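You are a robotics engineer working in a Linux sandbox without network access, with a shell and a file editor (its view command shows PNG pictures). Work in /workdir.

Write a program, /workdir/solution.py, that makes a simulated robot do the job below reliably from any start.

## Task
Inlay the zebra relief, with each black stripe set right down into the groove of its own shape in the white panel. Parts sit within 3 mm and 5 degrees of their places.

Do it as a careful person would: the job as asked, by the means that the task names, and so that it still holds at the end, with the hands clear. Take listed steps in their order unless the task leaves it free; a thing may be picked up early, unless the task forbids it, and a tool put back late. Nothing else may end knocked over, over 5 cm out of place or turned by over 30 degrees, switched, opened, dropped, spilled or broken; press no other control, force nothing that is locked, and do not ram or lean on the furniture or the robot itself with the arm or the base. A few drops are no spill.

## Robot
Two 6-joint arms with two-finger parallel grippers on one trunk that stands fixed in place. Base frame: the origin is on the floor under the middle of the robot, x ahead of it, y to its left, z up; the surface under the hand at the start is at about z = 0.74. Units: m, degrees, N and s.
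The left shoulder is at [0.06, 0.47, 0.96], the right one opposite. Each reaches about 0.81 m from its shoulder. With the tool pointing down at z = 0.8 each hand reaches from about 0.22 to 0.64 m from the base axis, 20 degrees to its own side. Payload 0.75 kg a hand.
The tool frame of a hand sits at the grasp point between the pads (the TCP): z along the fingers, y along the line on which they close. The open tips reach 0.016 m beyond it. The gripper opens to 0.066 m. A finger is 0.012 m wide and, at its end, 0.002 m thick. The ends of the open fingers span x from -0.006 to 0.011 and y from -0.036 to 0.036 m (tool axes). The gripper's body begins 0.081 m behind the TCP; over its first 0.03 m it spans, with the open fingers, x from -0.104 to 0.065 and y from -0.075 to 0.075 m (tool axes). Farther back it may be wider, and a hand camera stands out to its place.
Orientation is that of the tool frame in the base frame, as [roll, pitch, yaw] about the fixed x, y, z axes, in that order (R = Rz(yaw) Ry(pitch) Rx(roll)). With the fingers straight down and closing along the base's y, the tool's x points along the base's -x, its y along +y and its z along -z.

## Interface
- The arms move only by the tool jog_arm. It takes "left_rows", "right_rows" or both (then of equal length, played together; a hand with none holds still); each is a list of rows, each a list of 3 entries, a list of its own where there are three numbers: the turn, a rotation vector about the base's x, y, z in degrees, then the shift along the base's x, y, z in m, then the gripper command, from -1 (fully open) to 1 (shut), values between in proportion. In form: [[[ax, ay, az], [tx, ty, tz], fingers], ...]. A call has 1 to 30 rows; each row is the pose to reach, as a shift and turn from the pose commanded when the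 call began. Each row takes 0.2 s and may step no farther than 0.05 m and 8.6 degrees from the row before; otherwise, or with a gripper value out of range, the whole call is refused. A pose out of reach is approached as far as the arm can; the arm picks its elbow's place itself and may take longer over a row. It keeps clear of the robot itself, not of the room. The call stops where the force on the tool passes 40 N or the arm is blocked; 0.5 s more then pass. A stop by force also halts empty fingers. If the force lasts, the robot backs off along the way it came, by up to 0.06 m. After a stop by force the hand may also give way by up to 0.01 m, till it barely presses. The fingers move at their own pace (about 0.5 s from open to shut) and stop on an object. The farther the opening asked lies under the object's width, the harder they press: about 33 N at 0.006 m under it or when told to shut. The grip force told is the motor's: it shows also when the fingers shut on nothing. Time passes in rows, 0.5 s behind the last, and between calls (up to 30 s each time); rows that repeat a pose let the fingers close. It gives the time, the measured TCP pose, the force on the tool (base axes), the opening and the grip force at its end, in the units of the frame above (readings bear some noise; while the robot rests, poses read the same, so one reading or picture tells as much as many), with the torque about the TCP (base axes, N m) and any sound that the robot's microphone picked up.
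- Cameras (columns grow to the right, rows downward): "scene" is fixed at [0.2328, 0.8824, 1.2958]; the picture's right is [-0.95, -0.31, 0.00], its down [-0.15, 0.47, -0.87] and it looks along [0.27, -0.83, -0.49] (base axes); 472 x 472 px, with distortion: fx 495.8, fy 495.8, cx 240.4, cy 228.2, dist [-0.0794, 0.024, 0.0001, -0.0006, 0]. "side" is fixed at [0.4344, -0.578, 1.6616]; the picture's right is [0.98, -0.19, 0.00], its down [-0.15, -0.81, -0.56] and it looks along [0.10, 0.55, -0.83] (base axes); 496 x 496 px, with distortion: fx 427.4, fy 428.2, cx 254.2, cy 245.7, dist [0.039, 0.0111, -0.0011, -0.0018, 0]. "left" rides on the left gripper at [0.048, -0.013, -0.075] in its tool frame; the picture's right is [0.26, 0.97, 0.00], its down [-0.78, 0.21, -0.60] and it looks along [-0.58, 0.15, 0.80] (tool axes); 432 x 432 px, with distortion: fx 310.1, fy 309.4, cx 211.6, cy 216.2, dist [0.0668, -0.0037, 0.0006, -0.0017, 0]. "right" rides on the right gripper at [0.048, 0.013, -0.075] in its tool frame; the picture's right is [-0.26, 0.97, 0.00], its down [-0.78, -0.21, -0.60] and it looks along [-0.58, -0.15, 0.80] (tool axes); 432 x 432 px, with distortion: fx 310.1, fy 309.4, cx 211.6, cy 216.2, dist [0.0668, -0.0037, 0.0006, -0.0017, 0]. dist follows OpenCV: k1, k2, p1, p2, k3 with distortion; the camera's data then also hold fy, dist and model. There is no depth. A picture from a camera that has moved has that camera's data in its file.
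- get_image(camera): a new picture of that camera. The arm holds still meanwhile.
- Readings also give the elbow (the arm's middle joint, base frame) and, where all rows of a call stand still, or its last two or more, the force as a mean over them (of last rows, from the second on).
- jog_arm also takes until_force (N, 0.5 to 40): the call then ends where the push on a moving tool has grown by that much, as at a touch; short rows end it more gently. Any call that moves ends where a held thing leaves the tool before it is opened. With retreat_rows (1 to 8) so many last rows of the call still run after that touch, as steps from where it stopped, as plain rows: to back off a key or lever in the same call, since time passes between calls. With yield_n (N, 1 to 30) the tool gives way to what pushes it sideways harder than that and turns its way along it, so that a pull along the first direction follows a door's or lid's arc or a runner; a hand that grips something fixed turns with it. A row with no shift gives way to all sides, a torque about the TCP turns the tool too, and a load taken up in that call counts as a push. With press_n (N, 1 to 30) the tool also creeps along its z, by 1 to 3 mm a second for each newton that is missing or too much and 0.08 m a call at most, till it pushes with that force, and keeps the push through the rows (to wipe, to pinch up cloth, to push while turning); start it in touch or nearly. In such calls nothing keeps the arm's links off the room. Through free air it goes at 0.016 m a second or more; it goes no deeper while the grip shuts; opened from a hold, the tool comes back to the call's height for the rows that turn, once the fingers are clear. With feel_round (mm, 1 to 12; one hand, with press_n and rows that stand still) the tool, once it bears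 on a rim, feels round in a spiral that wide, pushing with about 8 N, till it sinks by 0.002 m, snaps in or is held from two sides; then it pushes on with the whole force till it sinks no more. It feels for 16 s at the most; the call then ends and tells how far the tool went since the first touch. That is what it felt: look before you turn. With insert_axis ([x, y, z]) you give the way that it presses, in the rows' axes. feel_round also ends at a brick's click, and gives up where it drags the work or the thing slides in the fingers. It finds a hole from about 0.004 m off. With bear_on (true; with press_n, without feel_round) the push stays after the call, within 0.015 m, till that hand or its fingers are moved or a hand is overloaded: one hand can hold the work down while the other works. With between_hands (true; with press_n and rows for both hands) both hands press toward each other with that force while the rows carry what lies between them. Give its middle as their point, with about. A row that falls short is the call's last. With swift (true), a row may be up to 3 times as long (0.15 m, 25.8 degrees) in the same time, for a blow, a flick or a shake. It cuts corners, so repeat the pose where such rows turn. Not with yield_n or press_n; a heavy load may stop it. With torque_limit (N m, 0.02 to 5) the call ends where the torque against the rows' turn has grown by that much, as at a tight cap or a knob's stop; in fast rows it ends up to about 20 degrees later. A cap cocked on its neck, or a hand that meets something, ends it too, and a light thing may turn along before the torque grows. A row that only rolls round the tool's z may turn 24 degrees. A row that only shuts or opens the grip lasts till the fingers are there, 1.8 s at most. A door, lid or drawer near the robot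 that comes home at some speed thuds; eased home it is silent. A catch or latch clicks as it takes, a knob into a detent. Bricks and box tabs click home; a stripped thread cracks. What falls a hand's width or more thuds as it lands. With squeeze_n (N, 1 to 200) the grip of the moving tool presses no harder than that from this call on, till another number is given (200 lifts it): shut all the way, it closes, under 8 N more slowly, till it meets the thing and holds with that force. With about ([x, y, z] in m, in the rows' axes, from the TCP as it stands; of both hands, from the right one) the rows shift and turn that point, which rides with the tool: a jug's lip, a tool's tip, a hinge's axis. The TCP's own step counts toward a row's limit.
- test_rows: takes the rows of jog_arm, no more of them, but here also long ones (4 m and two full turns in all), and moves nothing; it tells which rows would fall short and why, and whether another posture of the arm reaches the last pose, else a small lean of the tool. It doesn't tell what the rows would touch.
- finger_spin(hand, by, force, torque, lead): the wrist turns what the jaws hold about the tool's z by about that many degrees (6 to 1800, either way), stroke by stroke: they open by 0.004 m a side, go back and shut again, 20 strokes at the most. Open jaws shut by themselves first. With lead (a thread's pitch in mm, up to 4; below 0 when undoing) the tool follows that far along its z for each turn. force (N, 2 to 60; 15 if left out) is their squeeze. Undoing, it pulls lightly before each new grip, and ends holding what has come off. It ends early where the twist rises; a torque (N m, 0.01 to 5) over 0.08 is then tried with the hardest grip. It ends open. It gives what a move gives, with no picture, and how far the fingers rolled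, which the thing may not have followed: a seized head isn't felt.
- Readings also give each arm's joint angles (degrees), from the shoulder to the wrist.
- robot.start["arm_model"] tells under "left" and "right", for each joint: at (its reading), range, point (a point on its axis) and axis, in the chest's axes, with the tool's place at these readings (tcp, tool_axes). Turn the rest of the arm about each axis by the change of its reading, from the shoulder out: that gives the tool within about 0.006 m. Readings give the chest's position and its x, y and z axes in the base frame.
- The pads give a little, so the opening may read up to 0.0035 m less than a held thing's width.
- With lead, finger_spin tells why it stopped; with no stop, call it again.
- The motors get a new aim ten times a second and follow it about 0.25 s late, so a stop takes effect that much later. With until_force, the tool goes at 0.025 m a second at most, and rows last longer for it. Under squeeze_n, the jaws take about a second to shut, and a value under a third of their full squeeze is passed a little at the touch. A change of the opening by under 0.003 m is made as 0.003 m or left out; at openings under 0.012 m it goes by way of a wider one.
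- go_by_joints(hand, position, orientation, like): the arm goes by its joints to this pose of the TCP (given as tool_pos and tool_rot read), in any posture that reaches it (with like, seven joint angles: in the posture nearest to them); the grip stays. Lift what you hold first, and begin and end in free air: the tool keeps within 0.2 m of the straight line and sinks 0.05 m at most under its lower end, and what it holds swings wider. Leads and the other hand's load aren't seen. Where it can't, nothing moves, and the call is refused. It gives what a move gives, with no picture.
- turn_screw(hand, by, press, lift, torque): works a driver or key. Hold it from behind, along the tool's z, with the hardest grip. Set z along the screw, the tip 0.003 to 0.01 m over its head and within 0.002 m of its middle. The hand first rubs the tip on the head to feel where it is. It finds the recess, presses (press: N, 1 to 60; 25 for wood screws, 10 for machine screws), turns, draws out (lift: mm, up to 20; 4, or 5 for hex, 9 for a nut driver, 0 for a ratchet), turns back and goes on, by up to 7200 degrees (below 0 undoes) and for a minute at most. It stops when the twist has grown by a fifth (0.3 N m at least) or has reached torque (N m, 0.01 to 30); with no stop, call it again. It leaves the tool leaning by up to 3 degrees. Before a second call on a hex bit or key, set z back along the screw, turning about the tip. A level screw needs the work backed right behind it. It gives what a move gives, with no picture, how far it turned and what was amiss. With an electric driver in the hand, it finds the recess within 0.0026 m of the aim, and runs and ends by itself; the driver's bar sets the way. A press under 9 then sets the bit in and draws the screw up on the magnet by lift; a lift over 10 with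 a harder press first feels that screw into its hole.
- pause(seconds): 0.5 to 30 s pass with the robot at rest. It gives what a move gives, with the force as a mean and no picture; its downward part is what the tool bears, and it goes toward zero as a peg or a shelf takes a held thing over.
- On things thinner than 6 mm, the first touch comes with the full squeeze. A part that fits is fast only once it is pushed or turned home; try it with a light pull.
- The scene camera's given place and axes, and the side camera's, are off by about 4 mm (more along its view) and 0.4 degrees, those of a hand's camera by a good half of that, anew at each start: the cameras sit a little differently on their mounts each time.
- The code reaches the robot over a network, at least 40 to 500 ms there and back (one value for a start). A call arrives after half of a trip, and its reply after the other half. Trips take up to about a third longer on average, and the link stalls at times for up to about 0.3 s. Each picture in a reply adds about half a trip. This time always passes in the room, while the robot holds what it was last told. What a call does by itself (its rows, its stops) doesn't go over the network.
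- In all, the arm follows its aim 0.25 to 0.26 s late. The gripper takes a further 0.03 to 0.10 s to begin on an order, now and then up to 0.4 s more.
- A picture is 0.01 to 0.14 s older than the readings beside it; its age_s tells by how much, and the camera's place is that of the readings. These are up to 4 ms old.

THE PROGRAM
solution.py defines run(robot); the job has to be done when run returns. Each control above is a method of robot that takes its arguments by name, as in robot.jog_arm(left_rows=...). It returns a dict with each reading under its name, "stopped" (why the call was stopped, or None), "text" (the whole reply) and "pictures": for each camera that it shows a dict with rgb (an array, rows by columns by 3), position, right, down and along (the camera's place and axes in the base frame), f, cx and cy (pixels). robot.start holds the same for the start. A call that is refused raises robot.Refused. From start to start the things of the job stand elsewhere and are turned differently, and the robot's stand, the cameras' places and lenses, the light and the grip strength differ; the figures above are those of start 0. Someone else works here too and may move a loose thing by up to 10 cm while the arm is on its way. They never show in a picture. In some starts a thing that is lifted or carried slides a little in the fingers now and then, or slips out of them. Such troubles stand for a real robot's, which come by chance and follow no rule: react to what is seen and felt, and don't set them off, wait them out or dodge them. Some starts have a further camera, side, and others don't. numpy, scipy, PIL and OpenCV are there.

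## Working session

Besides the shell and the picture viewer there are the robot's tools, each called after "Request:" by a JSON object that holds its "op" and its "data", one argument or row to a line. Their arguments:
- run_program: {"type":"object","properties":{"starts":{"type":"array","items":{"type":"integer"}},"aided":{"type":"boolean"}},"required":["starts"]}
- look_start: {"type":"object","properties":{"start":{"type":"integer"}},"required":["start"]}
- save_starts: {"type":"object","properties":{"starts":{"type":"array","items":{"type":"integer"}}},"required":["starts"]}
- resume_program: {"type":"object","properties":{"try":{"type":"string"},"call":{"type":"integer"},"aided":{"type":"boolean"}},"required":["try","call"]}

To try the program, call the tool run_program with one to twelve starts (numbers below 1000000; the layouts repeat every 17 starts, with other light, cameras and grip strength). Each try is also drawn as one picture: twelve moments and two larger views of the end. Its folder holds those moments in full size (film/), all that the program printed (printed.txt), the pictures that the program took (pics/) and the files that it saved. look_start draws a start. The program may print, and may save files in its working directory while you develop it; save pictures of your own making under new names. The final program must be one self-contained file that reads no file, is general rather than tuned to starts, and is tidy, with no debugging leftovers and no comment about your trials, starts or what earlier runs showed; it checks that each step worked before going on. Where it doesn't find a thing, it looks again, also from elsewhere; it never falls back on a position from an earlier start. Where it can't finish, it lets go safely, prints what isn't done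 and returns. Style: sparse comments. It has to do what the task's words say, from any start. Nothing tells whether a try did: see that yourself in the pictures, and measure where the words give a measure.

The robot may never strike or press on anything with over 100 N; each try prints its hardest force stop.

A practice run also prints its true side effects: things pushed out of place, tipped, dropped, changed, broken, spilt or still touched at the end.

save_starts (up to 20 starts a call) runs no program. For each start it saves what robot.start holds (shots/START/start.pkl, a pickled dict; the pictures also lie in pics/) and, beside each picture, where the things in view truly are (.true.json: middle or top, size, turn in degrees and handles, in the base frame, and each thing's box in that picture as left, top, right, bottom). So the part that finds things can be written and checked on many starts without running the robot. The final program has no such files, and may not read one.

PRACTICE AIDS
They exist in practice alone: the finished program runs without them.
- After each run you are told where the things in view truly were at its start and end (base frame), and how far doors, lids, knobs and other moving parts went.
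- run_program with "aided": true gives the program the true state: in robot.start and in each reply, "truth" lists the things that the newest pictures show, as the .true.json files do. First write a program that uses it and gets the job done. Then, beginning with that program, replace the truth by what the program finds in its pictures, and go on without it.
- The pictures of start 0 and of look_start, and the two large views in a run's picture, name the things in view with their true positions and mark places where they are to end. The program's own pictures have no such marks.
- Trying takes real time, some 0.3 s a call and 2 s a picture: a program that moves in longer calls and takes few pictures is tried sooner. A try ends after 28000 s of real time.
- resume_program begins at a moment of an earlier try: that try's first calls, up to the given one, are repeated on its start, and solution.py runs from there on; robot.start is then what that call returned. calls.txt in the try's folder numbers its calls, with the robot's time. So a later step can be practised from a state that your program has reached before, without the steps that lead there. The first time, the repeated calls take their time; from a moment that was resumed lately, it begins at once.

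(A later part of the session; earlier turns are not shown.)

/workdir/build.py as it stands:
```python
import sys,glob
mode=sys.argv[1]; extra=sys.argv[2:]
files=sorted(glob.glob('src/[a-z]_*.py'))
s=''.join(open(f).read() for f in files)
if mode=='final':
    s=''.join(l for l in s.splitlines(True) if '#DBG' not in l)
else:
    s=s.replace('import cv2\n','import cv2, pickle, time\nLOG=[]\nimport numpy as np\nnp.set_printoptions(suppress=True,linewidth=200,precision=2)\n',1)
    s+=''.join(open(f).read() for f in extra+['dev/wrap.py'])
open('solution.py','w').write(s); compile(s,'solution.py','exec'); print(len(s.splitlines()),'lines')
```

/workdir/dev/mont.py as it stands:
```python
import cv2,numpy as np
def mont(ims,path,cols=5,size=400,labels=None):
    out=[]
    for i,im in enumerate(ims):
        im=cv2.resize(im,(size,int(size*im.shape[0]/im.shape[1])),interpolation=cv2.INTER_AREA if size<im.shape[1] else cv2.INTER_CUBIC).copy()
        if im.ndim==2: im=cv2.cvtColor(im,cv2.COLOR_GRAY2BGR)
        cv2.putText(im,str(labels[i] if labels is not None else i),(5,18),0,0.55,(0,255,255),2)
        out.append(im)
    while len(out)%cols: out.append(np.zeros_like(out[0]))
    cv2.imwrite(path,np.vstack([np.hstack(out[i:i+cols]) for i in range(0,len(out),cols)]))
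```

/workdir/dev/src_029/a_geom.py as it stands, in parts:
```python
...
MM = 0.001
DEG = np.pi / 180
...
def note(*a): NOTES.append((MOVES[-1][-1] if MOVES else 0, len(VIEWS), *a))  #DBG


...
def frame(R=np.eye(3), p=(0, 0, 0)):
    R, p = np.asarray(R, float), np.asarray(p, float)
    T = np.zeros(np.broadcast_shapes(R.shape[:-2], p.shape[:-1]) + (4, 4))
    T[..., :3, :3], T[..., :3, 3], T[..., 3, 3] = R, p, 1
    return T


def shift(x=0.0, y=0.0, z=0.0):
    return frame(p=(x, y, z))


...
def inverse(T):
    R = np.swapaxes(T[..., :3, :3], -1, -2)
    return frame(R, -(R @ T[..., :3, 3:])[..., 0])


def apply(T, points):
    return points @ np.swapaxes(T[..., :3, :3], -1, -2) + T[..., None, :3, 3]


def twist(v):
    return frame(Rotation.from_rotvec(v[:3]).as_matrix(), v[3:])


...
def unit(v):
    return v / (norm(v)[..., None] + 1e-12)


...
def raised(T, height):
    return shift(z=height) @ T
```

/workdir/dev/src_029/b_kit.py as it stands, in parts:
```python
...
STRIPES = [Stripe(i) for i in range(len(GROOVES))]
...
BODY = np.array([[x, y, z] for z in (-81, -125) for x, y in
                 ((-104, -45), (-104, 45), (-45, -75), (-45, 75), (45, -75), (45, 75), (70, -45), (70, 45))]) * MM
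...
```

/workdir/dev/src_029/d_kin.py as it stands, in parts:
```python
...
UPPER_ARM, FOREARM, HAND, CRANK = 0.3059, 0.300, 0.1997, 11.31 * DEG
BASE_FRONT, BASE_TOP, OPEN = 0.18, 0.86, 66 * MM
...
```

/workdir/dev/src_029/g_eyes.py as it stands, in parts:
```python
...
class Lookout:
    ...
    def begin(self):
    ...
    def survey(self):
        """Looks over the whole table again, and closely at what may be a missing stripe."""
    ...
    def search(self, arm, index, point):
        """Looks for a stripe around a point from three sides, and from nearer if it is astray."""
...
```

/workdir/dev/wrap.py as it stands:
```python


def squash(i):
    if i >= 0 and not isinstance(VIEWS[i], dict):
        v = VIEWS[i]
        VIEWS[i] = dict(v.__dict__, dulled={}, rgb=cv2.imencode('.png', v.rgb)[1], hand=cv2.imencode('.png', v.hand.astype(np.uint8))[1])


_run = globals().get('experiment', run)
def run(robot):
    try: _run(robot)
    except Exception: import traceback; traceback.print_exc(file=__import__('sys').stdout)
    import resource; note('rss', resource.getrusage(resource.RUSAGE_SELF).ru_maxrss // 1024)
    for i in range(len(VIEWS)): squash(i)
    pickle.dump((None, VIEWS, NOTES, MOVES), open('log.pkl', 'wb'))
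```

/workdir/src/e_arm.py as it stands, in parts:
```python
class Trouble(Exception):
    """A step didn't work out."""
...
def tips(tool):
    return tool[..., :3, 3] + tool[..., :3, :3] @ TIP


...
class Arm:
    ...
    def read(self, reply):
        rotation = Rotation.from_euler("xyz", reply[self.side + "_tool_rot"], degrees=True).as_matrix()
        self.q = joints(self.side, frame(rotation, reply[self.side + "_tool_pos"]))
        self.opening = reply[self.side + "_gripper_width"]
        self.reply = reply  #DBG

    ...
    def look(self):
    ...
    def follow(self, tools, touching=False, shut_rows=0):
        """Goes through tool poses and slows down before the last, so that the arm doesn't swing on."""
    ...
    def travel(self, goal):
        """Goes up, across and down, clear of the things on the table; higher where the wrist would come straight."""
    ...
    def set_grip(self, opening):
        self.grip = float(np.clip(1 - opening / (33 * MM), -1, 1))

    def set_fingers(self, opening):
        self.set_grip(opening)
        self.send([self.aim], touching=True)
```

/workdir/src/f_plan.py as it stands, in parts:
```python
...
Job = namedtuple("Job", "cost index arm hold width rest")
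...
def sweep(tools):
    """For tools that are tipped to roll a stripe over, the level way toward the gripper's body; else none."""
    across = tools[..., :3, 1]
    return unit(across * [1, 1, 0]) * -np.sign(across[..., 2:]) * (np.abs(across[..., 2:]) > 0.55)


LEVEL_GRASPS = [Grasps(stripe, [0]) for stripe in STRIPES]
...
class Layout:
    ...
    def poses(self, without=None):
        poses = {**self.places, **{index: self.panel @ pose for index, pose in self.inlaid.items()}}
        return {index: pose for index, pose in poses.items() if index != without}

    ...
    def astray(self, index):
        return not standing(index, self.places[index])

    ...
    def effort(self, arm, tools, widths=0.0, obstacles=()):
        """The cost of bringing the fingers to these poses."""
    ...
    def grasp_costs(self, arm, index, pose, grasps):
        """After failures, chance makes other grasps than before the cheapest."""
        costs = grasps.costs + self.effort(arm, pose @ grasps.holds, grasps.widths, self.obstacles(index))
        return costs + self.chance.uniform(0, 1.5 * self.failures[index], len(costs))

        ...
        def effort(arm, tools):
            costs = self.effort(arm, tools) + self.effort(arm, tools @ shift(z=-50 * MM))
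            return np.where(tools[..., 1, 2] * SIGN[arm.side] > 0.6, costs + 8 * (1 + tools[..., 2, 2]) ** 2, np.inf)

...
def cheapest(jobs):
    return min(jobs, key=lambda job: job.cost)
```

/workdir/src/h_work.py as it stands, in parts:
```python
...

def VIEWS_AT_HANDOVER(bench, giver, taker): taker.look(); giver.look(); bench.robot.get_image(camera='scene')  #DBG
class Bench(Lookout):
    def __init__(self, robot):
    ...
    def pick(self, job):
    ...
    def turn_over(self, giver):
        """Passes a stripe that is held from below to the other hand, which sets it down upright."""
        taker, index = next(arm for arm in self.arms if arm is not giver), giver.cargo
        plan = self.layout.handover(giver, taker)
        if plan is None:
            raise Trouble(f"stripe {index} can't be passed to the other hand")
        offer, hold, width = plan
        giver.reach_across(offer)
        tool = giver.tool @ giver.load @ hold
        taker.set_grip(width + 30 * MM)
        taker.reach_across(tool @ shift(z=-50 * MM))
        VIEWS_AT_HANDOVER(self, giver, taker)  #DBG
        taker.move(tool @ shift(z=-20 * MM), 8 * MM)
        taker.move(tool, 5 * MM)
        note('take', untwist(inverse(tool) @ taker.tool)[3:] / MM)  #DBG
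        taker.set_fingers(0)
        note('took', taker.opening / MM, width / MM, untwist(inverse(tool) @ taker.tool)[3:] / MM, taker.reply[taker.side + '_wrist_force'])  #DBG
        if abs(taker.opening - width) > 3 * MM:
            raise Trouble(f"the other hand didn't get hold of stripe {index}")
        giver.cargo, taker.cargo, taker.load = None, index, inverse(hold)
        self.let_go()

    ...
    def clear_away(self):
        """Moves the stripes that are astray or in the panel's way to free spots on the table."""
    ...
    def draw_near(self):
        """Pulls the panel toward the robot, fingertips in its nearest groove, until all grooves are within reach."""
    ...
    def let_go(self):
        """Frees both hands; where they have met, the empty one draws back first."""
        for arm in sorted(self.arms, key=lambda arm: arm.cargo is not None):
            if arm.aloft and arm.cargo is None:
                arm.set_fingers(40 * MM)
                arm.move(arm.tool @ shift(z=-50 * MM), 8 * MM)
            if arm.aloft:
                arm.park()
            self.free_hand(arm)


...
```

```bash
cd /workdir; for s in 120 122 124; do echo "=== $s"; python dev/notes.py 031_start$s 150 2000 grasp,find_panel,shove0,shove1,sight | cut -c1-520; done
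```

```text
=== 120
 | set_down [0.2 -0.9 -2.7] | fallen 3 q0.75 n389 (0.534,-0.279,0.756,-72) tilt 178 | fallen 3 q0.74 n371 (0.533,-0.279,0.757,-72) tilt 179
192s v33 job 3 right cost 59.4 lean/tilt -180.0 0.0 rest (0.514,-0.299,0.765,69) | shut 12.0/12.0 [2.2 -0.1 1.1] | handover 11.876 35.183 -105.0 -72.0 -20.0 82.0 -64.9 -2.1 | take 0.8 -2.5 0.8 | took 13.700 13.805 0.7 -2.1 1.4 [-10.2, 10.0, 5.3] | set_down [2.5 1.0 1.4] | fallen 3 q0.82 n376 (0.479,0.437,0.740,-58) tilt 0 | result 3 0.0 0.0 1.1 5.1 0.2 0.0
264s v38 job 5 SPOIL cost 0.0 lean/tilt 0.0 0.0  | shut 12.2/12.3 [-0.2 0.8 0.6] | handover 18.915 23.575 75.0 84.0 -40.0 -110.3 82.8 -17.6 | take -0.9 -0.3 -0.0 | took 14.900 14.726 -0.1 0.7 0.6 [-12.7, 9.4, 6.8] | set_down [0.0 0.6 -3.0] | fallen 5 q0.70 n235 (0.335,0.340,0.757,161) tilt 180 | fallen 5 q0.72 n239 (0.336,0.340,0.757,161) tilt 177
354s v47 job 5 left cost 56.3 lean/tilt -180.0 0.0 rest (0.554,0.481,0.759,157) | shut 12.5/12.3 [-0.3 -0.4 -0.7] | handover 14.057 22.833 45.0 -60.0 -40.0 -109.3 -71.1 -12.6 | take 2.7 8.5 -4.1 | took 0.000 14.726 -1.5 4.1 -0.6 [-9.8, -15.5, 2.4]
382s v49 trouble 5 the other hand didn't get hold of stripe 5 | set_down [1.0 1.9 0.6] | fallen 5 q0.73 n228 (0.534,0.505,0.752,177) tilt 90 | fallen 5 q0.72 n211 (0.534,0.505,0.752,168) tilt 91
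426s v55 job 5 left cost 24.9 lean/tilt 163.4 -90.0 rest (0.554,0.481,0.749,-31) | shut 17.0/18.0 [-0.2 -1.4 0.3] | set_down [1.4 -1.0 0.7] | fallen 5 q0.82 n241 (0.575,0.470,0.740,-30) tilt 1 | fallen 5 q0.82 n264 (0.575,0.470,0.740,-30) tilt 1 | result 5 0.0 0.0 0.2 0.1 -0.0 0.0
474s v61 job 8 SPOIL cost 0.0 lean/tilt 0.0 0.0  | shut 12.5/12.8 [1.7 -0.7 1.0] | handover 17.642 36.448 105.0 -84.0 0.0 104.7 84.0 -3.3 | take 1.5 -0.3 0.1 | took 10.800 11.154 1.5 -0.8 0.8 [-6.2, -8.2, 5.1] | set_down [-0.5 0.6 -1.4] | fallen 8 q0.78 n408 (0.456,-0.318,0.757,-88) tilt 179 | fallen 8 q0.68 n361 (0.456,-0.318,0.757,-88) tilt 179
556s v70 job 8 right cost 54.0 lean/tilt -180.0 0.0 rest (0.454,-0.299,0.761,-117) | shut 12.5/12.8 [0.8 0.2 0.2] | handover 12.510 37.638 -105.0 -72.0 0.0 76.0 -66.0 -3.1 | take 3.2 -2.9 0.7 | took 10.800 11.154 2.2 -3.1 2.0 [-12.3, 9.9, 3.6] | set_down [1.1 0.8 -3.2] | fallen 8 q0.86 n443 (0.294,0.421,0.741,1) tilt 0 | result 8 0.0 0.0 1.7 -0.6 -0.4 0.0
623s v75 job 8 SPOIL cost 0.0 lean/tilt 0.0 0.0  | shut 12.5/12.8 [-0.4 0.1 -0.7] | handover 17.572 37.320 105.0 -84.0 0.0 104.7 84.0 -3.3 | take -2.4 -3.1 2.2 | took 11.300 11.154 -2.3 -2.6 3.5 [-6.5, -7.4, 5.3] | set_down [-1.6 -0.5 -4.4] | fallen 8 q0.74 n404 (0.490,-0.300,0.757,-88) tilt 180 | fallen 8 q0.73 n373 (0.490,-0.300,0.757,-87) tilt 178
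703s v84 job 8 right cost 54.0 lean/tilt -180.0 0.0 rest (0.454,-0.299,0.761,-117) | shut 12.5/12.8 [-1.2 1.2 -1.2] | handover 12.662 35.779 -105.0 -72.0 0.0 76.0 -66.0 -3.1 | take 1.8 -3.2 1.0 | took 10.800 11.154 2.0 -2.9 1.6 [-12.3, 11.0, 3.2] | set_down [0.2 2.5 -2.0] | fallen 8 q0.88 n449 (0.294,0.422,0.740,1) tilt 1 | result 8 0.0 0.0 0.9 0.6 -1.1 0.0
768s v89 job 5 SPOIL cost 0.0 lean/tilt 0.0 0.0  | shut 12.2/12.3 [1.4 -1.1 0.2] | handover 18.946 23.483 -90.0 84.0 -40.0 -95.3 -82.8 17.6 | take -0.9 0.1 0.2 | took 15.600 14.726 -2.3 -0.3 1.0 [-7.3, -10.4, 5.6] | set_down [-0.4 0.1 -2.4] | fallen 5 q0.82 n273 (0.414,-0.300,0.757,102) tilt 179 | fallen 5 q0.75 n244 (0.414,-0.300,0.757,102) tilt 179
853s v98 job 5 right cost 59.8 lean/tilt -180.0 0.0 rest (0.414,-0.299,0.759,-113) | shut 12.5/12.3 [1.7 0.4 0.3] | handover 13.631 25.662 -105.0 -72.0 20.0 68.2 -64.9 1.5 | take -1.2 -1.4 0.8 | took 9.600 9.814 -0.9 -1.8 0.9 [-6.7, 7.9, 4.1] | set_down [-0.1 -1.0 -0.7] | fallen 5 q0.85 n267 (0.354,0.360,0.740,-180) tilt 1 | result 5 0.0 0.0 0.6 -0.6 0.1 0.0 | rss 421
=== 122
 | take -0.2 -1.2 -0.0 | took 10.400 10.351 0.1 -1.6 0.4 [-10.4, -8.8, 7.2] | set_down [-0.4 -0.8 -3.0] | fallen 1 q0.74 n330 (0.590,-0.321,0.757,16) tilt 179 | fallen 1 q0.63 n294 (0.590,-0.320,0.757,16) tilt 179
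212s v35 job 1 right cost 90.1 lean/tilt -180.0 0.0 rest (0.550,-0.340,0.763,-10) | shut 11.9/11.9 [0.2 -1.2 -0.6] | handover 11.848 37.465 -75.0 -60.0 40.0 86.9 -70.6 -5.3 | take 0.6 -3.5 0.7 | took 14.000 14.189 1.1 -2.6 2.6 [-3.5, 6.4, 4.2] | set_down [0.5 -0.3 -0.5] | fallen 1 q0.88 n380 (0.450,0.341,0.740,-58) tilt 0 | result 1 0.0 0.0 2.2 -1.1 -1.0 0.0
278s v40 job 11 SPOIL cost 0.0 lean/tilt 0.0 0.0  | shut 9.4/9.8 [-0.3 1.3 0.6] | handover 7.818 49.527 -105.0 -72.0 0.0 69.4 -59.4 -12.5 | take 2.3 -3.2 -0.7 | took 14.800 14.726 1.7 -2.4 0.4 [-14.0, 10.4, 3.1] | set_down [0.3 -0.0 -1.1] | fallen 11 q0.76 n254 (0.331,0.422,0.758,42) tilt 177 | fallen 11 q0.73 n243 (0.331,0.422,0.757,43) tilt 179
364s v49 job 11 left cost 53.6 lean/tilt 180.0 0.0 rest (0.490,0.440,0.758,140) | shut 11.2/11.0 [-0.5 0.1 -1.2] | handover 11.608 37.812 75.0 -72.0 0.0 -105.0 -66.0 0.0 | take 0.2 2.1 -0.6 | took 15.100 14.726 -0.2 0.6 0.8 [-9.2, -9.9, 6.0] | set_down [1.5 0.8 -1.5] | fallen 11 q0.84 n277 (0.330,-0.321,0.740,-157) tilt 1 | result 11 0.0 0.0 -6.3 2.8 1.0 0.0
436s v54 job 9 SPOIL cost 0.0 lean/tilt 0.0 0.0  | shut 13.7/12.8 [0.9 -1.3 -0.1] | handover 17.939 40.027 90.0 -84.0 -40.0 93.7 82.6 -1.6 | take 2.2 0.9 1.5 | took 9.400 9.712 3.2 -1.0 1.3 [-6.5, -6.7, 4.8] | set_down [-1.8 1.1 -2.5] | fallen 9 q0.68 n271 (0.532,-0.339,0.757,126) tilt 178 | fallen 9 q0.49 n205 (0.532,-0.338,0.757,127) tilt 162
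519s v63 job 9 right cost 57.8 lean/tilt -180.0 0.0 rest (0.590,-0.340,0.759,102) | shut 13.7/13.8 [-0.4 1.1 -1.2] | handover 11.751 39.413 -105.0 -72.0 0.0 72.6 -66.2 7.4 | take 1.4 -1.9 -0.5 | took 10.400 10.735 1.5 -1.6 -0.0 [-11.4, 11.2, 2.1] | set_down [1.7 0.5 -1.4] | fallen 9 q0.55 n212 (0.370,0.423,0.740,119) tilt 14 | result 9 0.0 0.0 -0.9 2.5 1.0 0.0
584s v68 job 4 SPOIL cost 0.0 lean/tilt 0.0 0.0  | shut 13.0/12.8 [-0.9 1.1 -1.0] | handover 17.668 38.874 -90.0 -84.0 40.0 -94.0 82.6 -1.3 | take 1.3 1.0 0.6 | took 11.200 11.154 1.5 0.8 1.7 [-11.3, 10.9, 6.9] | set_down [-0.0 -0.6 -1.5] | fallen 4 q0.69 n369 (0.632,0.382,0.757,-1) tilt 177 | fallen 4 q0.59 n345 (0.632,0.382,0.757,-1) tilt 178
670s v77 job 4 left cost 56.4 lean/tilt -180.0 0.0 rest (0.590,0.320,0.769,174) | shut 12.2/12.3 [2.4 -0.7 1.7] | handover 12.150 38.896 90.0 -72.0 20.0 -96.7 -64.9 1.3 | take -0.7 -0.7 0.2 | took 13.700 13.945 -1.2 1.1 0.1 [-6.9, -8.1, 4.5] | set_down [3.6 -0.6 1.1] | fallen 4 q0.88 n489 (0.574,-0.319,0.740,151) tilt 1 | result 4 0.0 0.0 1.0 0.6 -0.5 0.0
740s v82 job 0 SPOIL cost 0.0 lean/tilt 0.0 0.0  | shut 13.3/13.0 [-0.7 0.5 -0.0] | handover 19.664 20.992 -75.0 84.0 -20.0 101.9 83.7 -10.4 | take 1.2 -1.3 0.2 | took 10.400 9.968 1.4 -1.1 0.6 [-8.6, -9.4, 6.9] | set_down [-1.1 0.4 -1.3] | fallen 0 q0.70 n170 (0.309,-0.219,0.757,85) tilt 178 | fallen 0 q0.53 n142 (0.310,-0.219,0.758,85) tilt 168
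829s v91 job 0 right cost 69.1 lean/tilt -180.0 0.0 rest (0.290,-0.160,0.758,-93) | shut 13.3/13.0 [0.4 0.0 0.8] | handover 14.631 21.146 -105.0 -72.0 -20.0 84.2 -65.1 -9.2 | take 0.0 -3.4 0.0 | took 10.100 9.968 -0.2 -2.7 1.9 [-11.3, 11.0, 3.0] | set_down [-0.2 0.2 -0.9] | fallen 0 q0.92 n227 (0.430,0.262,0.740,-59) tilt 0 | result 0 0.0 0.0 0.8 -0.7 0.6 0.0 | rss 420
=== 124

178s v31 job 1 SPOIL cost 0.0 lean/tilt 0.0 0.0  | shut 12.5/12.7 [0.4 -1.1 -0.2] | handover 17.899 38.820 -75.0 84.0 40.0 108.1 82.6 -9.0 | take 0.2 -0.1 0.5 | took 14.800 14.956 0.9 -0.7 0.2 [-9.1, -9.7, 4.0] | set_down [-0.2 -0.5 -1.5] | fallen 1 q0.69 n322 (0.382,-0.335,0.756,-135) tilt 179 | fallen 1 q0.74 n312 (0.382,-0.335,0.757,-135) tilt 178
267s v40 job 1 right cost 89.9 lean/tilt -180.0 0.0 rest (0.385,-0.293,0.763,50) | shut 11.7/11.9 [1.3 -0.5 0.1] | handover 11.899 36.814 -75.0 -60.0 40.0 86.9 -70.6 -5.3 | take 1.6 -1.7 0.5 | took 14.300 14.189 1.7 -1.0 1.6 [-5.9, 7.5, 3.9] | set_down [-0.0 0.8 -2.5] | fallen 1 q0.83 n354 (0.523,0.350,0.741,-87) tilt 0 | result 1 0.0 0.0 2.3 -2.0 -1.9 0.0
336s v45 job 11 SPOIL cost 0.0 lean/tilt 0.0 0.0  | shut 10.4/9.8 [1.3 0.3 0.8] | handover 8.613 50.347 -105.0 -72.0 0.0 70.7 -65.5 -13.0 | take -0.2 -0.3 -0.0 | took 14.800 14.726 -0.4 -1.8 -0.0 [-11.6, 10.9, 1.4] | set_down [-0.6 0.7 -1.0] | fallen 11 q0.77 n250 (0.602,0.346,0.758,162) tilt 177 | fallen 11 q0.52 n183 (0.603,0.346,0.758,163) tilt 166
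419s v54 job 11 left cost 58.3 lean/tilt 174.0 0.0 rest (0.545,0.267,0.758,-40) | shut 13.3/13.5 [4.7 -2.0 0.0] | handover 11.953 33.242 -120.0 60.0 20.0 -106.0 -71.1 -12.7 | take 0.7 0.4 0.3 | took 11.400 9.814 0.2 2.1 0.2 [-4.9, -9.2, 5.6] | set_down [1.8 -0.2 0.8] | fallen 11 q0.79 n261 (0.391,-0.334,0.740,141) tilt 1 | result 11 0.0 0.0 -8.8 -3.5 -0.8 0.0
495s v59 job 9 SPOIL cost 0.0 lean/tilt 0.0 0.0  | shut 12.7/12.8 [-0.2 0.3 -0.7] | handover 18.024 38.749 90.0 -84.0 -40.0 93.7 82.6 -1.6 | take 1.5 -0.8 0.8 | took 9.400 9.712 1.9 -1.8 0.7 [-5.5, -7.9, 4.9] | set_down [-0.7 0.2 -0.7] | fallen 9 q0.83 n312 (0.546,-0.313,0.757,126) tilt 180 | fallen 9 q0.69 n274 (0.546,-0.313,0.757,126) tilt 179
578s v68 job 9 right cost 57.1 lean/tilt -180.0 0.0 rest (0.545,-0.353,0.759,72) | shut 13.5/13.8 [1.4 -0.7 0.3] | handover 11.684 40.475 -105.0 -72.0 0.0 72.6 -66.2 7.4 | take 1.5 -0.3 -0.3 | took 10.400 10.735 1.3 -0.1 0.2 [-9.9, 8.9, 1.9] | set_down [2.3 0.1 -0.4] | fallen 9 q0.83 n309 (0.447,0.406,0.741,-151) tilt 0 | result 9 0.0 0.0 -1.4 1.1 0.8 0.0
642s v73 job 4 SPOIL cost 0.0 lean/tilt 0.0 0.0  | shut 13.0/12.8 [-1.0 -0.7 -1.5] | handover 17.682 38.675 -105.0 -84.0 40.0 -109.0 82.6 -1.3 | take -0.7 0.9 0.0 | took 11.200 11.154 -0.3 0.5 1.0 [-14.9, 11.7, 6.9] | set_down [-0.2 0.0 -1.3] | fallen 4 q0.72 n359 (0.544,0.287,0.758,-89) tilt 179 | fallen 4 q0.76 n372 (0.545,0.286,0.758,-89) tilt 179
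726s v82 job 4 left cost 57.8 lean/tilt -180.0 0.0 rest (0.585,0.347,0.769,114) | shut 12.5/12.8 [0.0 -0.9 -0.8] | handover 12.698 37.343 60.0 -60.0 -40.0 -100.7 -70.5 2.5 | take -1.3 0.9 0.0 | took 11.700 11.154 -1.8 1.8 0.5 [-4.6, -8.1, 4.5] | set_down [0.7 -0.1 -1.2] | fallen 4 q0.80 n472 (0.384,-0.196,0.740,-146) tilt 0 | result 4 0.0 0.0 3.9 3.1 1.5 0.0
792s v87 job 5 SPOIL cost 0.0 lean/tilt 0.0 0.0  | shut 12.5/12.3 [0.2 0.5 -1.2] | handover 18.749 25.188 -105.0 -84.0 -20.0 -102.7 83.6 2.4 | take -0.4 0.4 0.3 | took 9.600 9.814 -0.9 1.4 0.7 [-4.9, 5.8, 6.5] | set_down [-0.5 0.4 -0.9] | fallen 5 q0.76 n245 (0.603,0.348,0.758,-83) tilt 177 | fallen 5 q0.77 n237 (0.603,0.348,0.757,-83) tilt 178
887s v96 job 5 left cost 56.8 lean/tilt 174.0 0.0 rest (0.585,0.347,0.759,-53) | shut 14.8/14.7 [2.1 -1.0 0.5] | handover 11.639 32.602 -105.0 60.0 -40.0 -129.8 -68.1 25.2 | take -0.4 -0.7 0.2 | took 12.700 11.042 -1.0 -0.0 0.8 [-4.0, -11.1, 6.5] | set_down [1.4 -0.7 -0.1] | fallen 5 q0.83 n249 (0.504,-0.354,0.739,155) tilt 1 | result 5 0.0 0.0 5.1 2.2 1.3 0.0 | rss 412
```

```bash
cd /workdir && python - <<'E'
import sys,glob; sys.path.insert(0,'dev')
from mont import mont
import cv2
fs=sorted(glob.glob('runs/031_start120/pics/*.png'))
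ims=[];lab=[]
for i,f in enumerate(fs):
    if 'scene' in f and int(f.split('/')[-1][:3])>5:
        for g in fs[i-2:i+1]: ims.append(cv2.convertScaleAbs(cv2.imread(g),alpha=1.8)); lab.append(g.split('/')[-1][:-4])
print(len(ims)); mont(ims[:24],'view/ho.png',6,320,lab)
E
```

```text
30
```

View /workdir/view/ho.png

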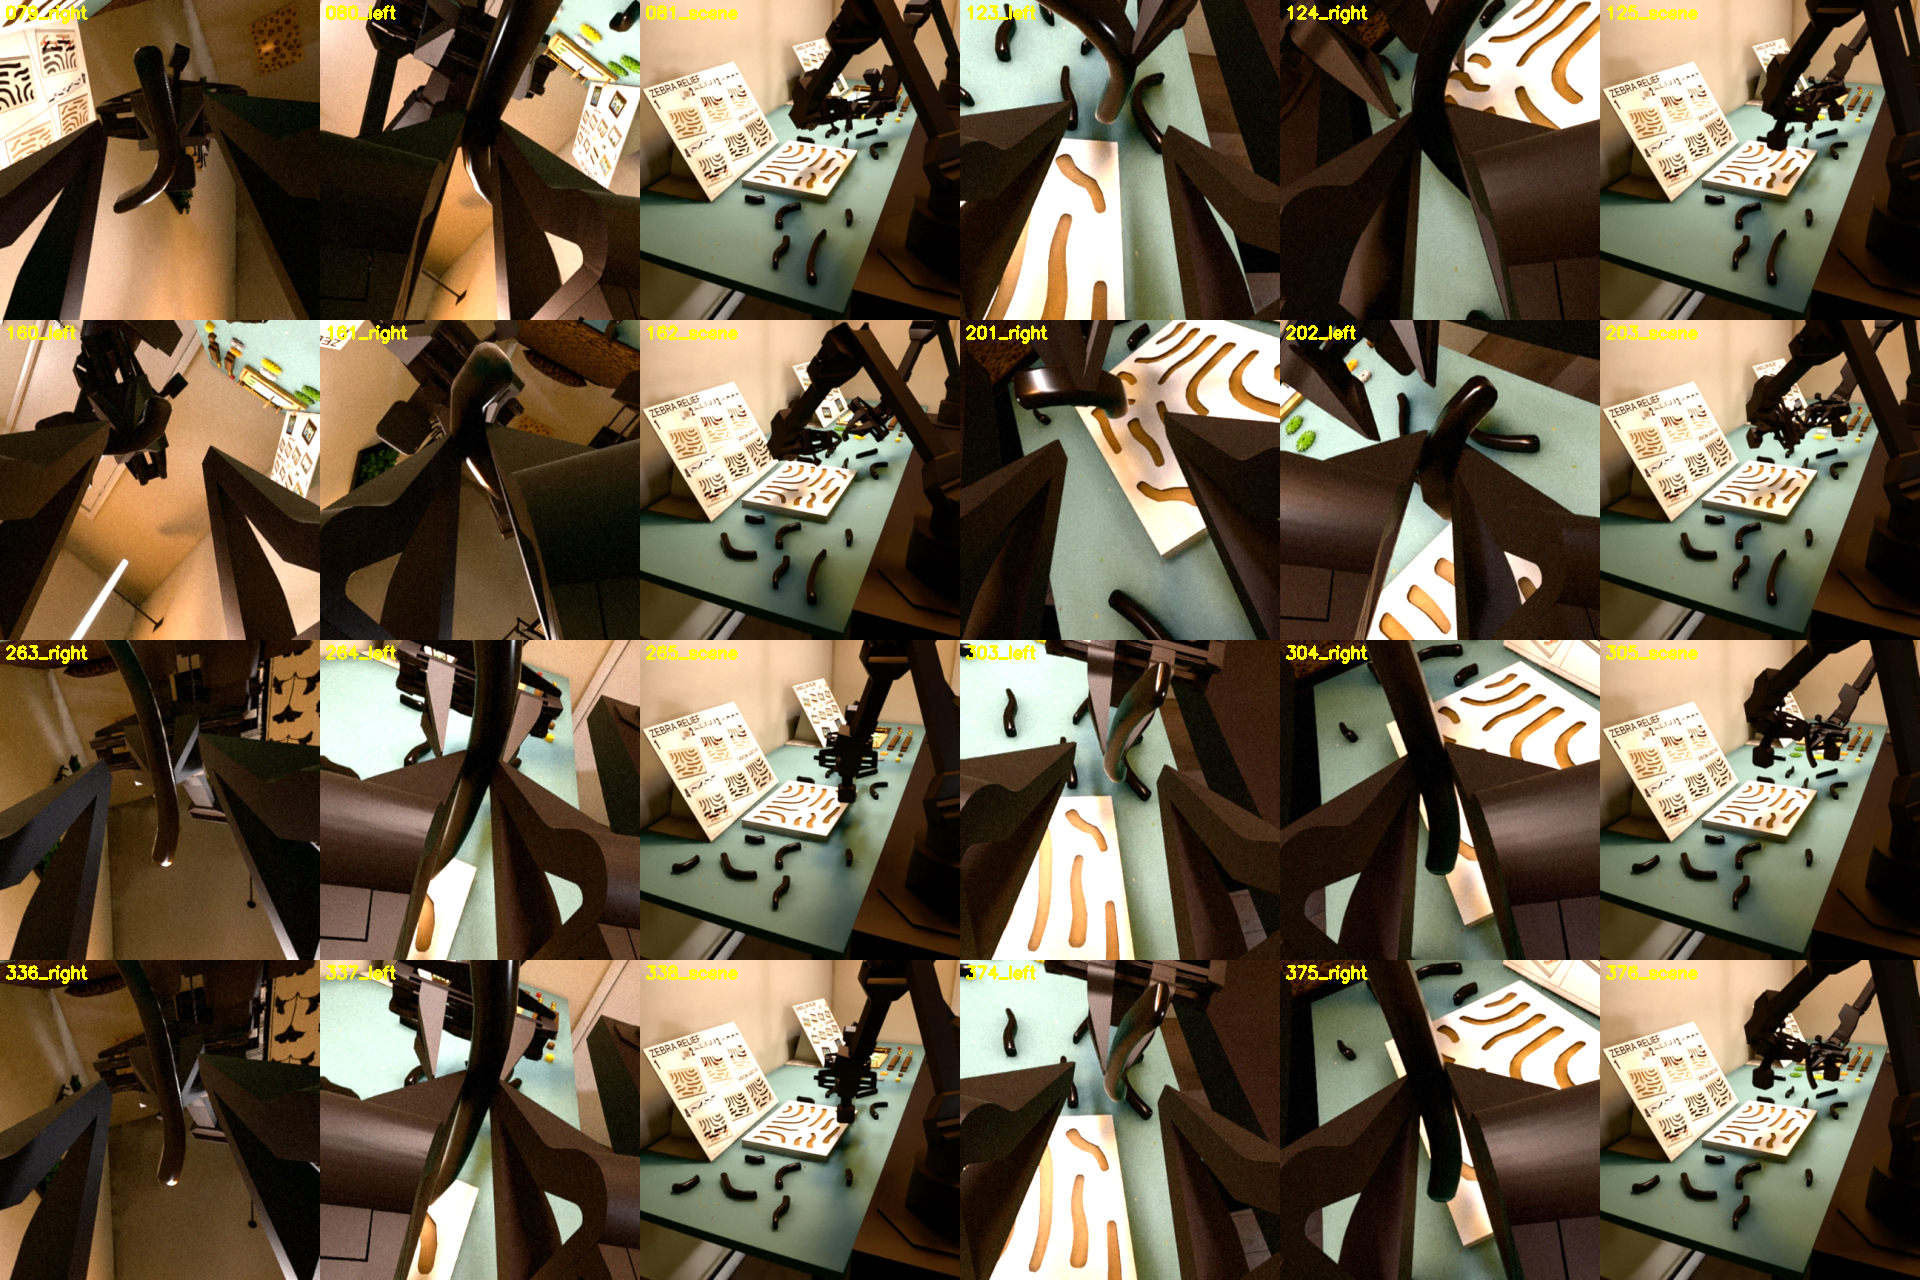

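```bash
cd /workdir && python - <<'E'
p='src/h_work.py'; s=open(p).read()
s=s.replace("taker.set_grip(width + 30 * MM)","taker.set_grip(width + 18 * MM)")
s=s.replace("arm.set_fingers(40 * MM)","arm.set_fingers(arm.opening + 12 * MM)")
s=s.replace("        VIEWS_AT_HANDOVER(self, giver, taker)  #DBG\n","")
s=s.replace("def VIEWS_AT_HANDOVER(bench, giver, taker): taker.look(); giver.look(); bench.robot.get_image(camera='scene')  #DBG\n","")
open(p,'w').write(s)
E
cat > dev/x10.py <<'E'

def experiment(robot):
    b = Bench(robot); b.begin(); L = b.layout
    b.draw_near()
    seed = int(abs(robot.start['left_tool_pos'][0]) * 1e4); rng = np.random.default_rng(seed)
    order = list(rng.permutation([3, 4, 1, 5, 0, 11, 8, 2, 9, 3, 4, 1, 5, 7, 6]))[:11]
    for index in order:
        index = int(index); L.failures.clear()
        if index not in L.places or L.astray(index): continue
        plain = LEVEL_GRASPS[index]
        jobs = []
        for arm in b.arms:
            c = L.grasp_costs(arm, index, L.places[index], plain); k = c.argmin()
            jobs.append(Job(c[k], index, arm, plain.holds[k], plain.widths[k], None))
        job = cheapest(jobs); arm = job.arm
        if job.cost > 15: continue
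        note('job', index, 'SPOIL', 0, np.zeros(3), None, None)
        try:
            b.pick(job)
            rests, costs = L.rests(index); best = None; hold = inverse(arm.load)
            for way in (1, -1):
                pose = twist(np.r_[unit(STRIPES[index].chord) * way * rng.uniform(50, 62) * DEG, 0, 0, 0])
                pose = raised(pose, rng.uniform(0.04, 0.06) - apply(pose @ hold, BODY)[:, 2].min())
                tools = rests @ pose @ hold
                c = 3 * costs + 99 * ((tools @ shift(z=-HAND))[:, 0, 3] < .3) + L.effort(arm, tools) + L.effort(arm, frame(p=sweep(tools) * .06) @ tools) + 3 * rng.random(len(costs)) + 30 * np.maximum(rests[:, 0, 3] - 0.5, 0)
                if best is None or c.min() < best[0]: best = c.min(), tools[c.argmin()]
            if not best[0] < 60: raise Trouble('no topple')
            goal = best[1]; way = sweep(goal)
            arm.travel(shift(*-way * 0.03) @ goal)
            arm.cargo = None; arm.set_grip(OPEN)
            arm.follow([shift(*way * d) @ goal for d in (0.0, 0.03, 0.05)], shut_rows=int(rng.integers(0, 2)))
            note('dropped', index)
            b.search(arm, index, tips(goal))
        except Trouble as t:
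            note('trouble', index, str(t)); p = tips(arm.tool); b.let_go()
            if index not in L.poses(): b.search(arm, index, p)
        if index not in L.places: b.survey()
        b.clear_away()
        if index not in L.places: b.survey(); b.clear_away()
        note('result', index, 'lost' if index not in L.places else 'ASTRAY' if L.astray(index) else 'ok', L.failures[index])
E
python build.py debug dev/x10.py
```

```text
1688 lines
```

Request:
{"op": "run_program", "data": {
  "starts": [120,121,122,124,127,130]
}}

```text
start 120: the program ran to its end; ended at 739 s after 334 calls; force stops 0; side effects: none; picture: runs/032_start120/film.png
truly, at the start (base frame, m): zebra stripe middle [0.487, 0.313, 0.749], turned 107.0 degrees; zebra stripe middle [0.386, 0.347, 0.749], turned 17.0 degrees; zebra stripe middle [0.468, -0.214, 0.749], turned -3.0 degrees; zebra stripe middle [0.465, 0.438, 0.749], turned -37.0 degrees; zebra stripe middle [0.272, -0.106, 0.749], turned 99.0 degrees; zebra stripe middle [0.423, -0.284, 0.749], turned 89.0 degrees; zebra stripe middle [0.559, -0.36, 0.749], turned 160.0 degrees; zebra stripe middle [0.259, 0.305, 0.749], turned 97.0 degrees; zebra stripe middle [0.281, 0.45, 0.749], turned 99.0 degrees; zebra stripe middle [0.347, 0.466, 0.749], turned 84.0 degrees; zebra stripe middle [0.385, -0.114, 0.749], turned -79.0 degrees; zebra stripe middle [0.521, -0.103, 0.749], turned -51.0 degrees; zebra stripe middle [0.34, -0.247, 0.749], turned 63.0 degrees; grooved panel middle [0.442, 0.105, 0.751], turned -90.0 degrees; zebra leaflet middle [0.689, 0.151, 0.873], turned -87.0 degrees
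truly, at the end (base frame, m): zebra stripe middle [0.487, 0.313, 0.749], turned 107.0 degrees; zebra stripe middle [0.399, 0.426, 0.749], turned -55.0 degrees; zebra stripe middle [0.463, -0.213, 0.749], turned -10.0 degrees; zebra stripe middle [0.346, 0.353, 0.749], turned -159.0 degrees; zebra stripe middle [0.476, -0.196, 0.749], turned 110.0 degrees; zebra stripe middle [0.528, 0.439, 0.749], turned 121.0 degrees; zebra stripe middle [0.559, -0.36, 0.749], turned 160.0 degrees; zebra stripe middle [0.329, 0.319, 0.749], turned 118.0 degrees; zebra stripe middle [0.472, 0.346, 0.749], turned -177.0 degrees; zebra stripe middle [0.352, 0.479, 0.749], turned 152.0 degrees; zebra stripe middle [0.385, -0.114, 0.749], turned -79.0 degrees; zebra stripe middle [0.417, -0.291, 0.749], turned 165.0 degrees; zebra stripe middle [0.34, -0.247, 0.749], turned 63.0 degrees; flower heart middle [0.262, -0.455, 0.747], turned -90.0 degrees; small petal ring middle [0.332, -0.45, 0.744], turned -90.0 degrees; flower heart middle [0.262, -0.535, 0.747], turned -90.0 degrees
Setback: the fingers didn't get hold of stripe 5.

start 121: the program ran to its end; ended at 899 s after 348 calls; force stops 0; side effects: none; picture: runs/032_start121/film.png
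truly, at the start (base frame, m): zebra stripe middle [0.643, 0.275, 0.749], turned -25.0 degrees; zebra stripe middle [0.496, 0.299, 0.749], turned -4.0 degrees; zebra stripe middle [0.572, -0.237, 0.749], turned -3.0 degrees; zebra stripe middle [0.604, 0.379, 0.749], turned -13.0 degrees; zebra stripe middle [0.348, -0.218, 0.749], turned 103.0 degrees; zebra stripe middle [0.498, -0.256, 0.749], turned 72.0 degrees; zebra stripe middle [0.648, -0.291, 0.749], turned -97.0 degrees; zebra stripe middle [0.384, 0.238, 0.749], turned 95.0 degrees; zebra stripe middle [0.349, 0.368, 0.749], turned 93.0 degrees; zebra stripe middle [0.459, 0.428, 0.749], turned -77.0 degrees; zebra stripe middle [0.468, -0.17, 0.749], turned 159.0 degrees; zebra stripe middle [0.639, -0.175, 0.749], turned 29.0 degrees; zebra stripe middle [0.44, -0.373, 0.749], turned -86.0 degrees; grooved panel middle [0.542, 0.055, 0.751], turned -90.0 degrees
truly, at the end (base frame, m): zebra stripe middle [0.418, 0.372, 0.749], turned 108.0 degrees; zebra stripe middle [0.482, 0.309, 0.749], turned -5.0 degrees; zebra stripe middle [0.552, -0.355, 0.749], turned -118.0 degrees; zebra stripe middle [0.594, 0.473, 0.749], turned 32.0 degrees; zebra stripe middle [0.368, -0.287, 0.749], turned -71.0 degrees; zebra stripe middle [0.458, -0.285, 0.749], turned 150.0 degrees; zebra stripe middle [0.648, -0.291, 0.749], turned -97.0 degrees; zebra stripe middle [0.397, 0.25, 0.749], turned 5.0 degrees; zebra stripe middle [0.413, 0.293, 0.749], turned -146.0 degrees; zebra stripe middle [0.441, 0.389, 0.749], turned 156.0 degrees; zebra stripe middle [0.468, -0.17, 0.749], turned 159.0 degrees; zebra stripe middle [0.639, -0.175, 0.749], turned 29.0 degrees; zebra stripe middle [0.44, -0.373, 0.749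], turned -86.0 degrees; small petal ring middle [0.432, -0.5, 0.744], turned -90.0 degrees; wide petal ring middle [0.517, -0.495, 0.744], turned -90.0 degrees; small petal ring middle [0.432, -0.585, 0.744], turned -90.0 degrees
Setback: the other hand didn't get hold of stripe 0.

start 122: the program ran to its end; ended at 728 s after 326 calls; force stops 0; side effects: none; picture: runs/032_start122/film.png
truly, at the start (base frame, m): zebra stripe middle [0.533, 0.255, 0.749], turned -103.0 degrees; zebra stripe middle [0.436, 0.297, 0.749], turned 17.0 degrees; zebra stripe middle [0.523, -0.242, 0.749], turned -8.0 degrees; zebra stripe middle [0.536, 0.354, 0.749], turned -42.0 degrees; zebra stripe middle [0.313, -0.197, 0.749], turned 92.0 degrees; zebra stripe middle [0.426, -0.344, 0.749], turned 86.0 degrees; zebra stripe middle [0.595, -0.197, 0.749], turned -68.0 degrees; zebra stripe middle [0.379, 0.322, 0.749], turned 74.0 degrees; zebra stripe middle [0.29, 0.286, 0.749], turned 77.0 degrees; zebra stripe middle [0.394, 0.441, 0.749], turned 86.0 degrees; zebra stripe middle [0.436, -0.191, 0.749], turned -82.0 degrees; zebra stripe middle [0.685, -0.163, 0.749], turned 24.0 degrees; zebra stripe middle [0.377, -0.196, 0.749], turned 85.0 degrees; grooved panel middle [0.492, 0.055, 0.751], turned -90.0 degrees; zebra leaflet middle [0.727, 0.117, 0.873], turned -90.0 degrees
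truly, at the end (base frame, m): zebra stripe middle [0.516, 0.353, 0.749], turned 125.0 degrees; zebra stripe middle [0.388, 0.292, 0.749], turned -78.0 degrees; zebra stripe middle [0.523, -0.238, 0.749], turned -7.0 degrees; zebra stripe middle [0.529, 0.268, 0.749], turned 123.0 degrees; zebra stripe middle [0.54, -0.271, 0.749], turned -6.0 degrees; zebra stripe middle [0.433, -0.279, 0.749], turned 92.0 degrees; zebra stripe middle [0.312, -0.254, 0.749], turned 60.0 degrees; zebra stripe middle [0.42, 0.362, 0.749], turned 70.0 degrees; zebra stripe middle [0.29, 0.316, 0.749], turned 79.0 degrees; zebra stripe middle [0.376, 0.41, 0.749], turned 1.0 degrees; zebra stripe middle [0.436, -0.191, 0.749], turned -82.0 degrees; zebra stripe middle [0.349, -0.344, 0.749], turned 167.0 degrees; zebra stripe middle [0.377, -0.196, 0.749], turned 85.0 degrees; small petal ring middle [0.382, -0.5, 0.744], turned -90.0 degrees; wide petal ring middle [0.467, -0.495, 0.744], turned -90.0 degrees; calyx middle [0.567, -0.49, 0.744], turned -90.0 degrees

start 124: the program ran to its end; ended at 980 s after 447 calls; force stops 0; side effects: none; picture: runs/032_start124/film.png
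truly, at the start (base frame, m): zebra stripe middle [0.613, 0.261, 0.749], turned 9.0 degrees; zebra stripe middle [0.486, 0.297, 0.749], turned 17.0 degrees; zebra stripe middle [0.548, -0.221, 0.749], turned -10.0 degrees; zebra stripe middle [0.542, 0.425, 0.749], turned -133.0 degrees; zebra stripe middle [0.361, -0.24, 0.749], turned -125.0 degrees; zebra stripe middle [0.445, -0.387, 0.749], turned -134.0 degrees; zebra stripe middle [0.629, -0.318, 0.749], turned 72.0 degrees; zebra stripe middle [0.442, 0.299, 0.749], turned 77.0 degrees; zebra stripe middle [0.347, 0.33, 0.749], turned -50.0 degrees; zebra stripe middle [0.445, 0.401, 0.749], turned 85.0 degrees; zebra stripe middle [0.366, -0.09, 0.749], turned -96.0 degrees; zebra stripe middle [0.644, -0.199, 0.749], turned -132.0 degrees; zebra stripe middle [0.462, -0.244, 0.749], turned 92.0 degrees; grooved panel middle [0.542, 0.055, 0.751], turned -90.0 degrees
truly, at the end (base frame, m): zebra stripe middle [0.488, 0.234, 0.749], turned -33.0 degrees; zebra stripe middle [0.474, 0.362, 0.749], turned 17.0 degrees; zebra stripe middle [0.558, -0.249, 0.749], turned -121.0 degrees; zebra stripe middle [0.573, -0.346, 0.749], turned -151.0 degrees; zebra stripe middle [0.364, -0.14, 0.749], turned 38.0 degrees; zebra stripe middle [0.371, -0.238, 0.749], turned 159.0 degrees; zebra stripe middle [0.496, -0.403, 0.749], turned 127.0 degrees; zebra stripe middle [0.592, 0.307, 0.749], turned -146.0 degrees; zebra stripe middle [0.347, 0.33, 0.749], turned -50.0 degrees; zebra stripe middle [0.445, 0.401, 0.749], turned 85.0 degrees; zebra stripe middle [0.384, 0.381, 0.749], turned -59.0 degrees; zebra stripe middle [0.367, -0.356, 0.749], turned -180.0 degrees; zebra stripe middle [0.462, -0.244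, 0.749], turned 92.0 degrees; grooved panel middle [0.414, 0.056, 0.751], turned -89.0 degrees; flower heart middle [0.362, -0.505, 0.747], turned -90.0 degrees; small petal ring middle [0.432, -0.5, 0.744], turned -90.0 degrees
Setback: the fingers didn't get hold of stripe 3.

start 127: the program ran to its end; ended at 722 s after 319 calls; force stops 0; side effects: none; picture: runs/032_start127/film.png
truly, at the start (base frame, m): zebra stripe middle [0.575, 0.26, 0.749], turned 141.0 degrees; zebra stripe middle [0.446, 0.295, 0.749], turned 11.0 degrees; zebra stripe middle [0.499, -0.195, 0.749], turned 6.0 degrees; zebra stripe middle [0.565, 0.386, 0.749], turned -35.0 degrees; zebra stripe middle [0.321, -0.235, 0.749], turned 94.0 degrees; zebra stripe middle [0.355, -0.41, 0.749], turned 114.0 degrees; zebra stripe middle [0.664, -0.387, 0.749], turned -60.0 degrees; zebra stripe middle [0.326, 0.241, 0.749], turned 54.0 degrees; zebra stripe middle [0.313, 0.36, 0.749], turned -117.0 degrees; zebra stripe middle [0.432, 0.426, 0.749], turned 102.0 degrees; zebra stripe middle [0.438, -0.227, 0.749], turned -97.0 degrees; zebra stripe middle [0.613, -0.2, 0.749], turned -112.0 degrees; zebra stripe middle [0.389, -0.24, 0.749], turned 96.0 degrees; grooved panel middle [0.492, 0.055, 0.751], turned -90.0 degrees; zebra leaflet middle [0.733, 0.089, 0.873], turned -89.0 degrees
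truly, at the end (base frame, m): zebra stripe middle [0.408, 0.343, 0.749], turned -56.0 degrees; zebra stripe middle [0.536, 0.316, 0.749], turned -89.0 degrees; zebra stripe middle [0.507, -0.35, 0.749], turned -49.0 degrees; zebra stripe middle [0.333, -0.28, 0.749], turned -31.0 degrees; zebra stripe middle [0.558, -0.241, 0.749], turned 111.0 degrees; zebra stripe middle [0.346, -0.402, 0.749], turned -154.0 degrees; zebra stripe middle [0.664, -0.387, 0.749], turned -60.0 degrees; zebra stripe middle [0.328, 0.25, 0.749], turned -73.0 degrees; zebra stripe middle [0.366, 0.345, 0.749], turned -57.0 degrees; zebra stripe middle [0.408, 0.449, 0.749], turned 12.0 degrees; zebra stripe middle [0.438, -0.227, 0.749], turned -97.0 degrees; zebra stripe middle [0.337, -0.135, 0.749], turned 168.0 degrees; zebra stripe middle [0.389, -0.24, 0.749], turned 96.0 degrees; wide petal ring middle [0.467, -0.495, 0.744], turned -90.0 degrees; calyx middle [0.567, -0.49, 0.744], turned -90.0 degrees; small petal ring middle [0.382, -0.5, 0.744], turned -90.0 degrees
Setback: the fingers didn't get hold of stripe 7.

start 130: the program ran to its end; ended at 956 s after 420 calls; force stops 0; side effects: none; picture: runs/032_start130/film.png
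truly, at the start (base frame, m): zebra stripe middle [0.572, 0.331, 0.749], turned 76.0 degrees; zebra stripe middle [0.436, 0.347, 0.749], turned 17.0 degrees; zebra stripe middle [0.509, -0.209, 0.749], turned -18.0 degrees; zebra stripe middle [0.519, 0.432, 0.749], turned -55.0 degrees; zebra stripe middle [0.295, -0.127, 0.749], turned 126.0 degrees; zebra stripe middle [0.465, -0.339, 0.749], turned 84.0 degrees; zebra stripe middle [0.579, -0.347, 0.749], turned -90.0 degrees; zebra stripe middle [0.385, 0.36, 0.749], turned 71.0 degrees; zebra stripe middle [0.304, 0.339, 0.749], turned -98.0 degrees; zebra stripe middle [0.373, 0.492, 0.749], turned 86.0 degrees; zebra stripe middle [0.393, -0.122, 0.749], turned -81.0 degrees; zebra stripe middle [0.572, -0.15, 0.749], turned -120.0 degrees; zebra stripe middle [0.388, -0.269, 0.749], turned 94.0 degrees; grooved panel middle [0.492, 0.105, 0.751], turned -90.0 degrees
truly, at the end (base frame, m): zebra stripe middle [0.572, 0.331, 0.749], turned 76.0 degrees; zebra stripe middle [0.525, 0.454, 0.749], turned -149.0 degrees; zebra stripe middle [0.51, -0.209, 0.749], turned -17.0 degrees; zebra stripe middle [0.308, -0.294, 0.749], turned 150.0 degrees; zebra stripe middle [0.351, 0.34, 0.749], turned -117.0 degrees; zebra stripe middle [0.274, -0.114, 0.749], turned -119.0 degrees; zebra stripe middle [0.467, -0.092, 0.749], turned 174.0 degrees; zebra stripe middle [0.384, 0.306, 0.749], turned 31.0 degrees; zebra stripe middle [0.387, 0.483, 0.749], turned -162.0 degrees; zebra stripe middle [0.447, 0.416, 0.749], turned 123.0 degrees; zebra stripe middle [0.393, -0.122, 0.749], turned -81.0 degrees; zebra stripe middle [0.582, -0.152, 0.749], turned -134.0 degrees; zebra stripe middle [0.388, -0.269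, 0.749], turned 94.0 degrees; flower heart middle [0.312, -0.455, 0.747], turned -90.0 degrees; small petal ring middle [0.382, -0.45, 0.744], turned -90.0 degrees; flower heart middle [0.312, -0.535, 0.747], turned -90.0 degrees
Setback: the left arm was stopped: stopped in row 6 (left hand): the held thing left the tool; the commanded pose is now the measured one.
```

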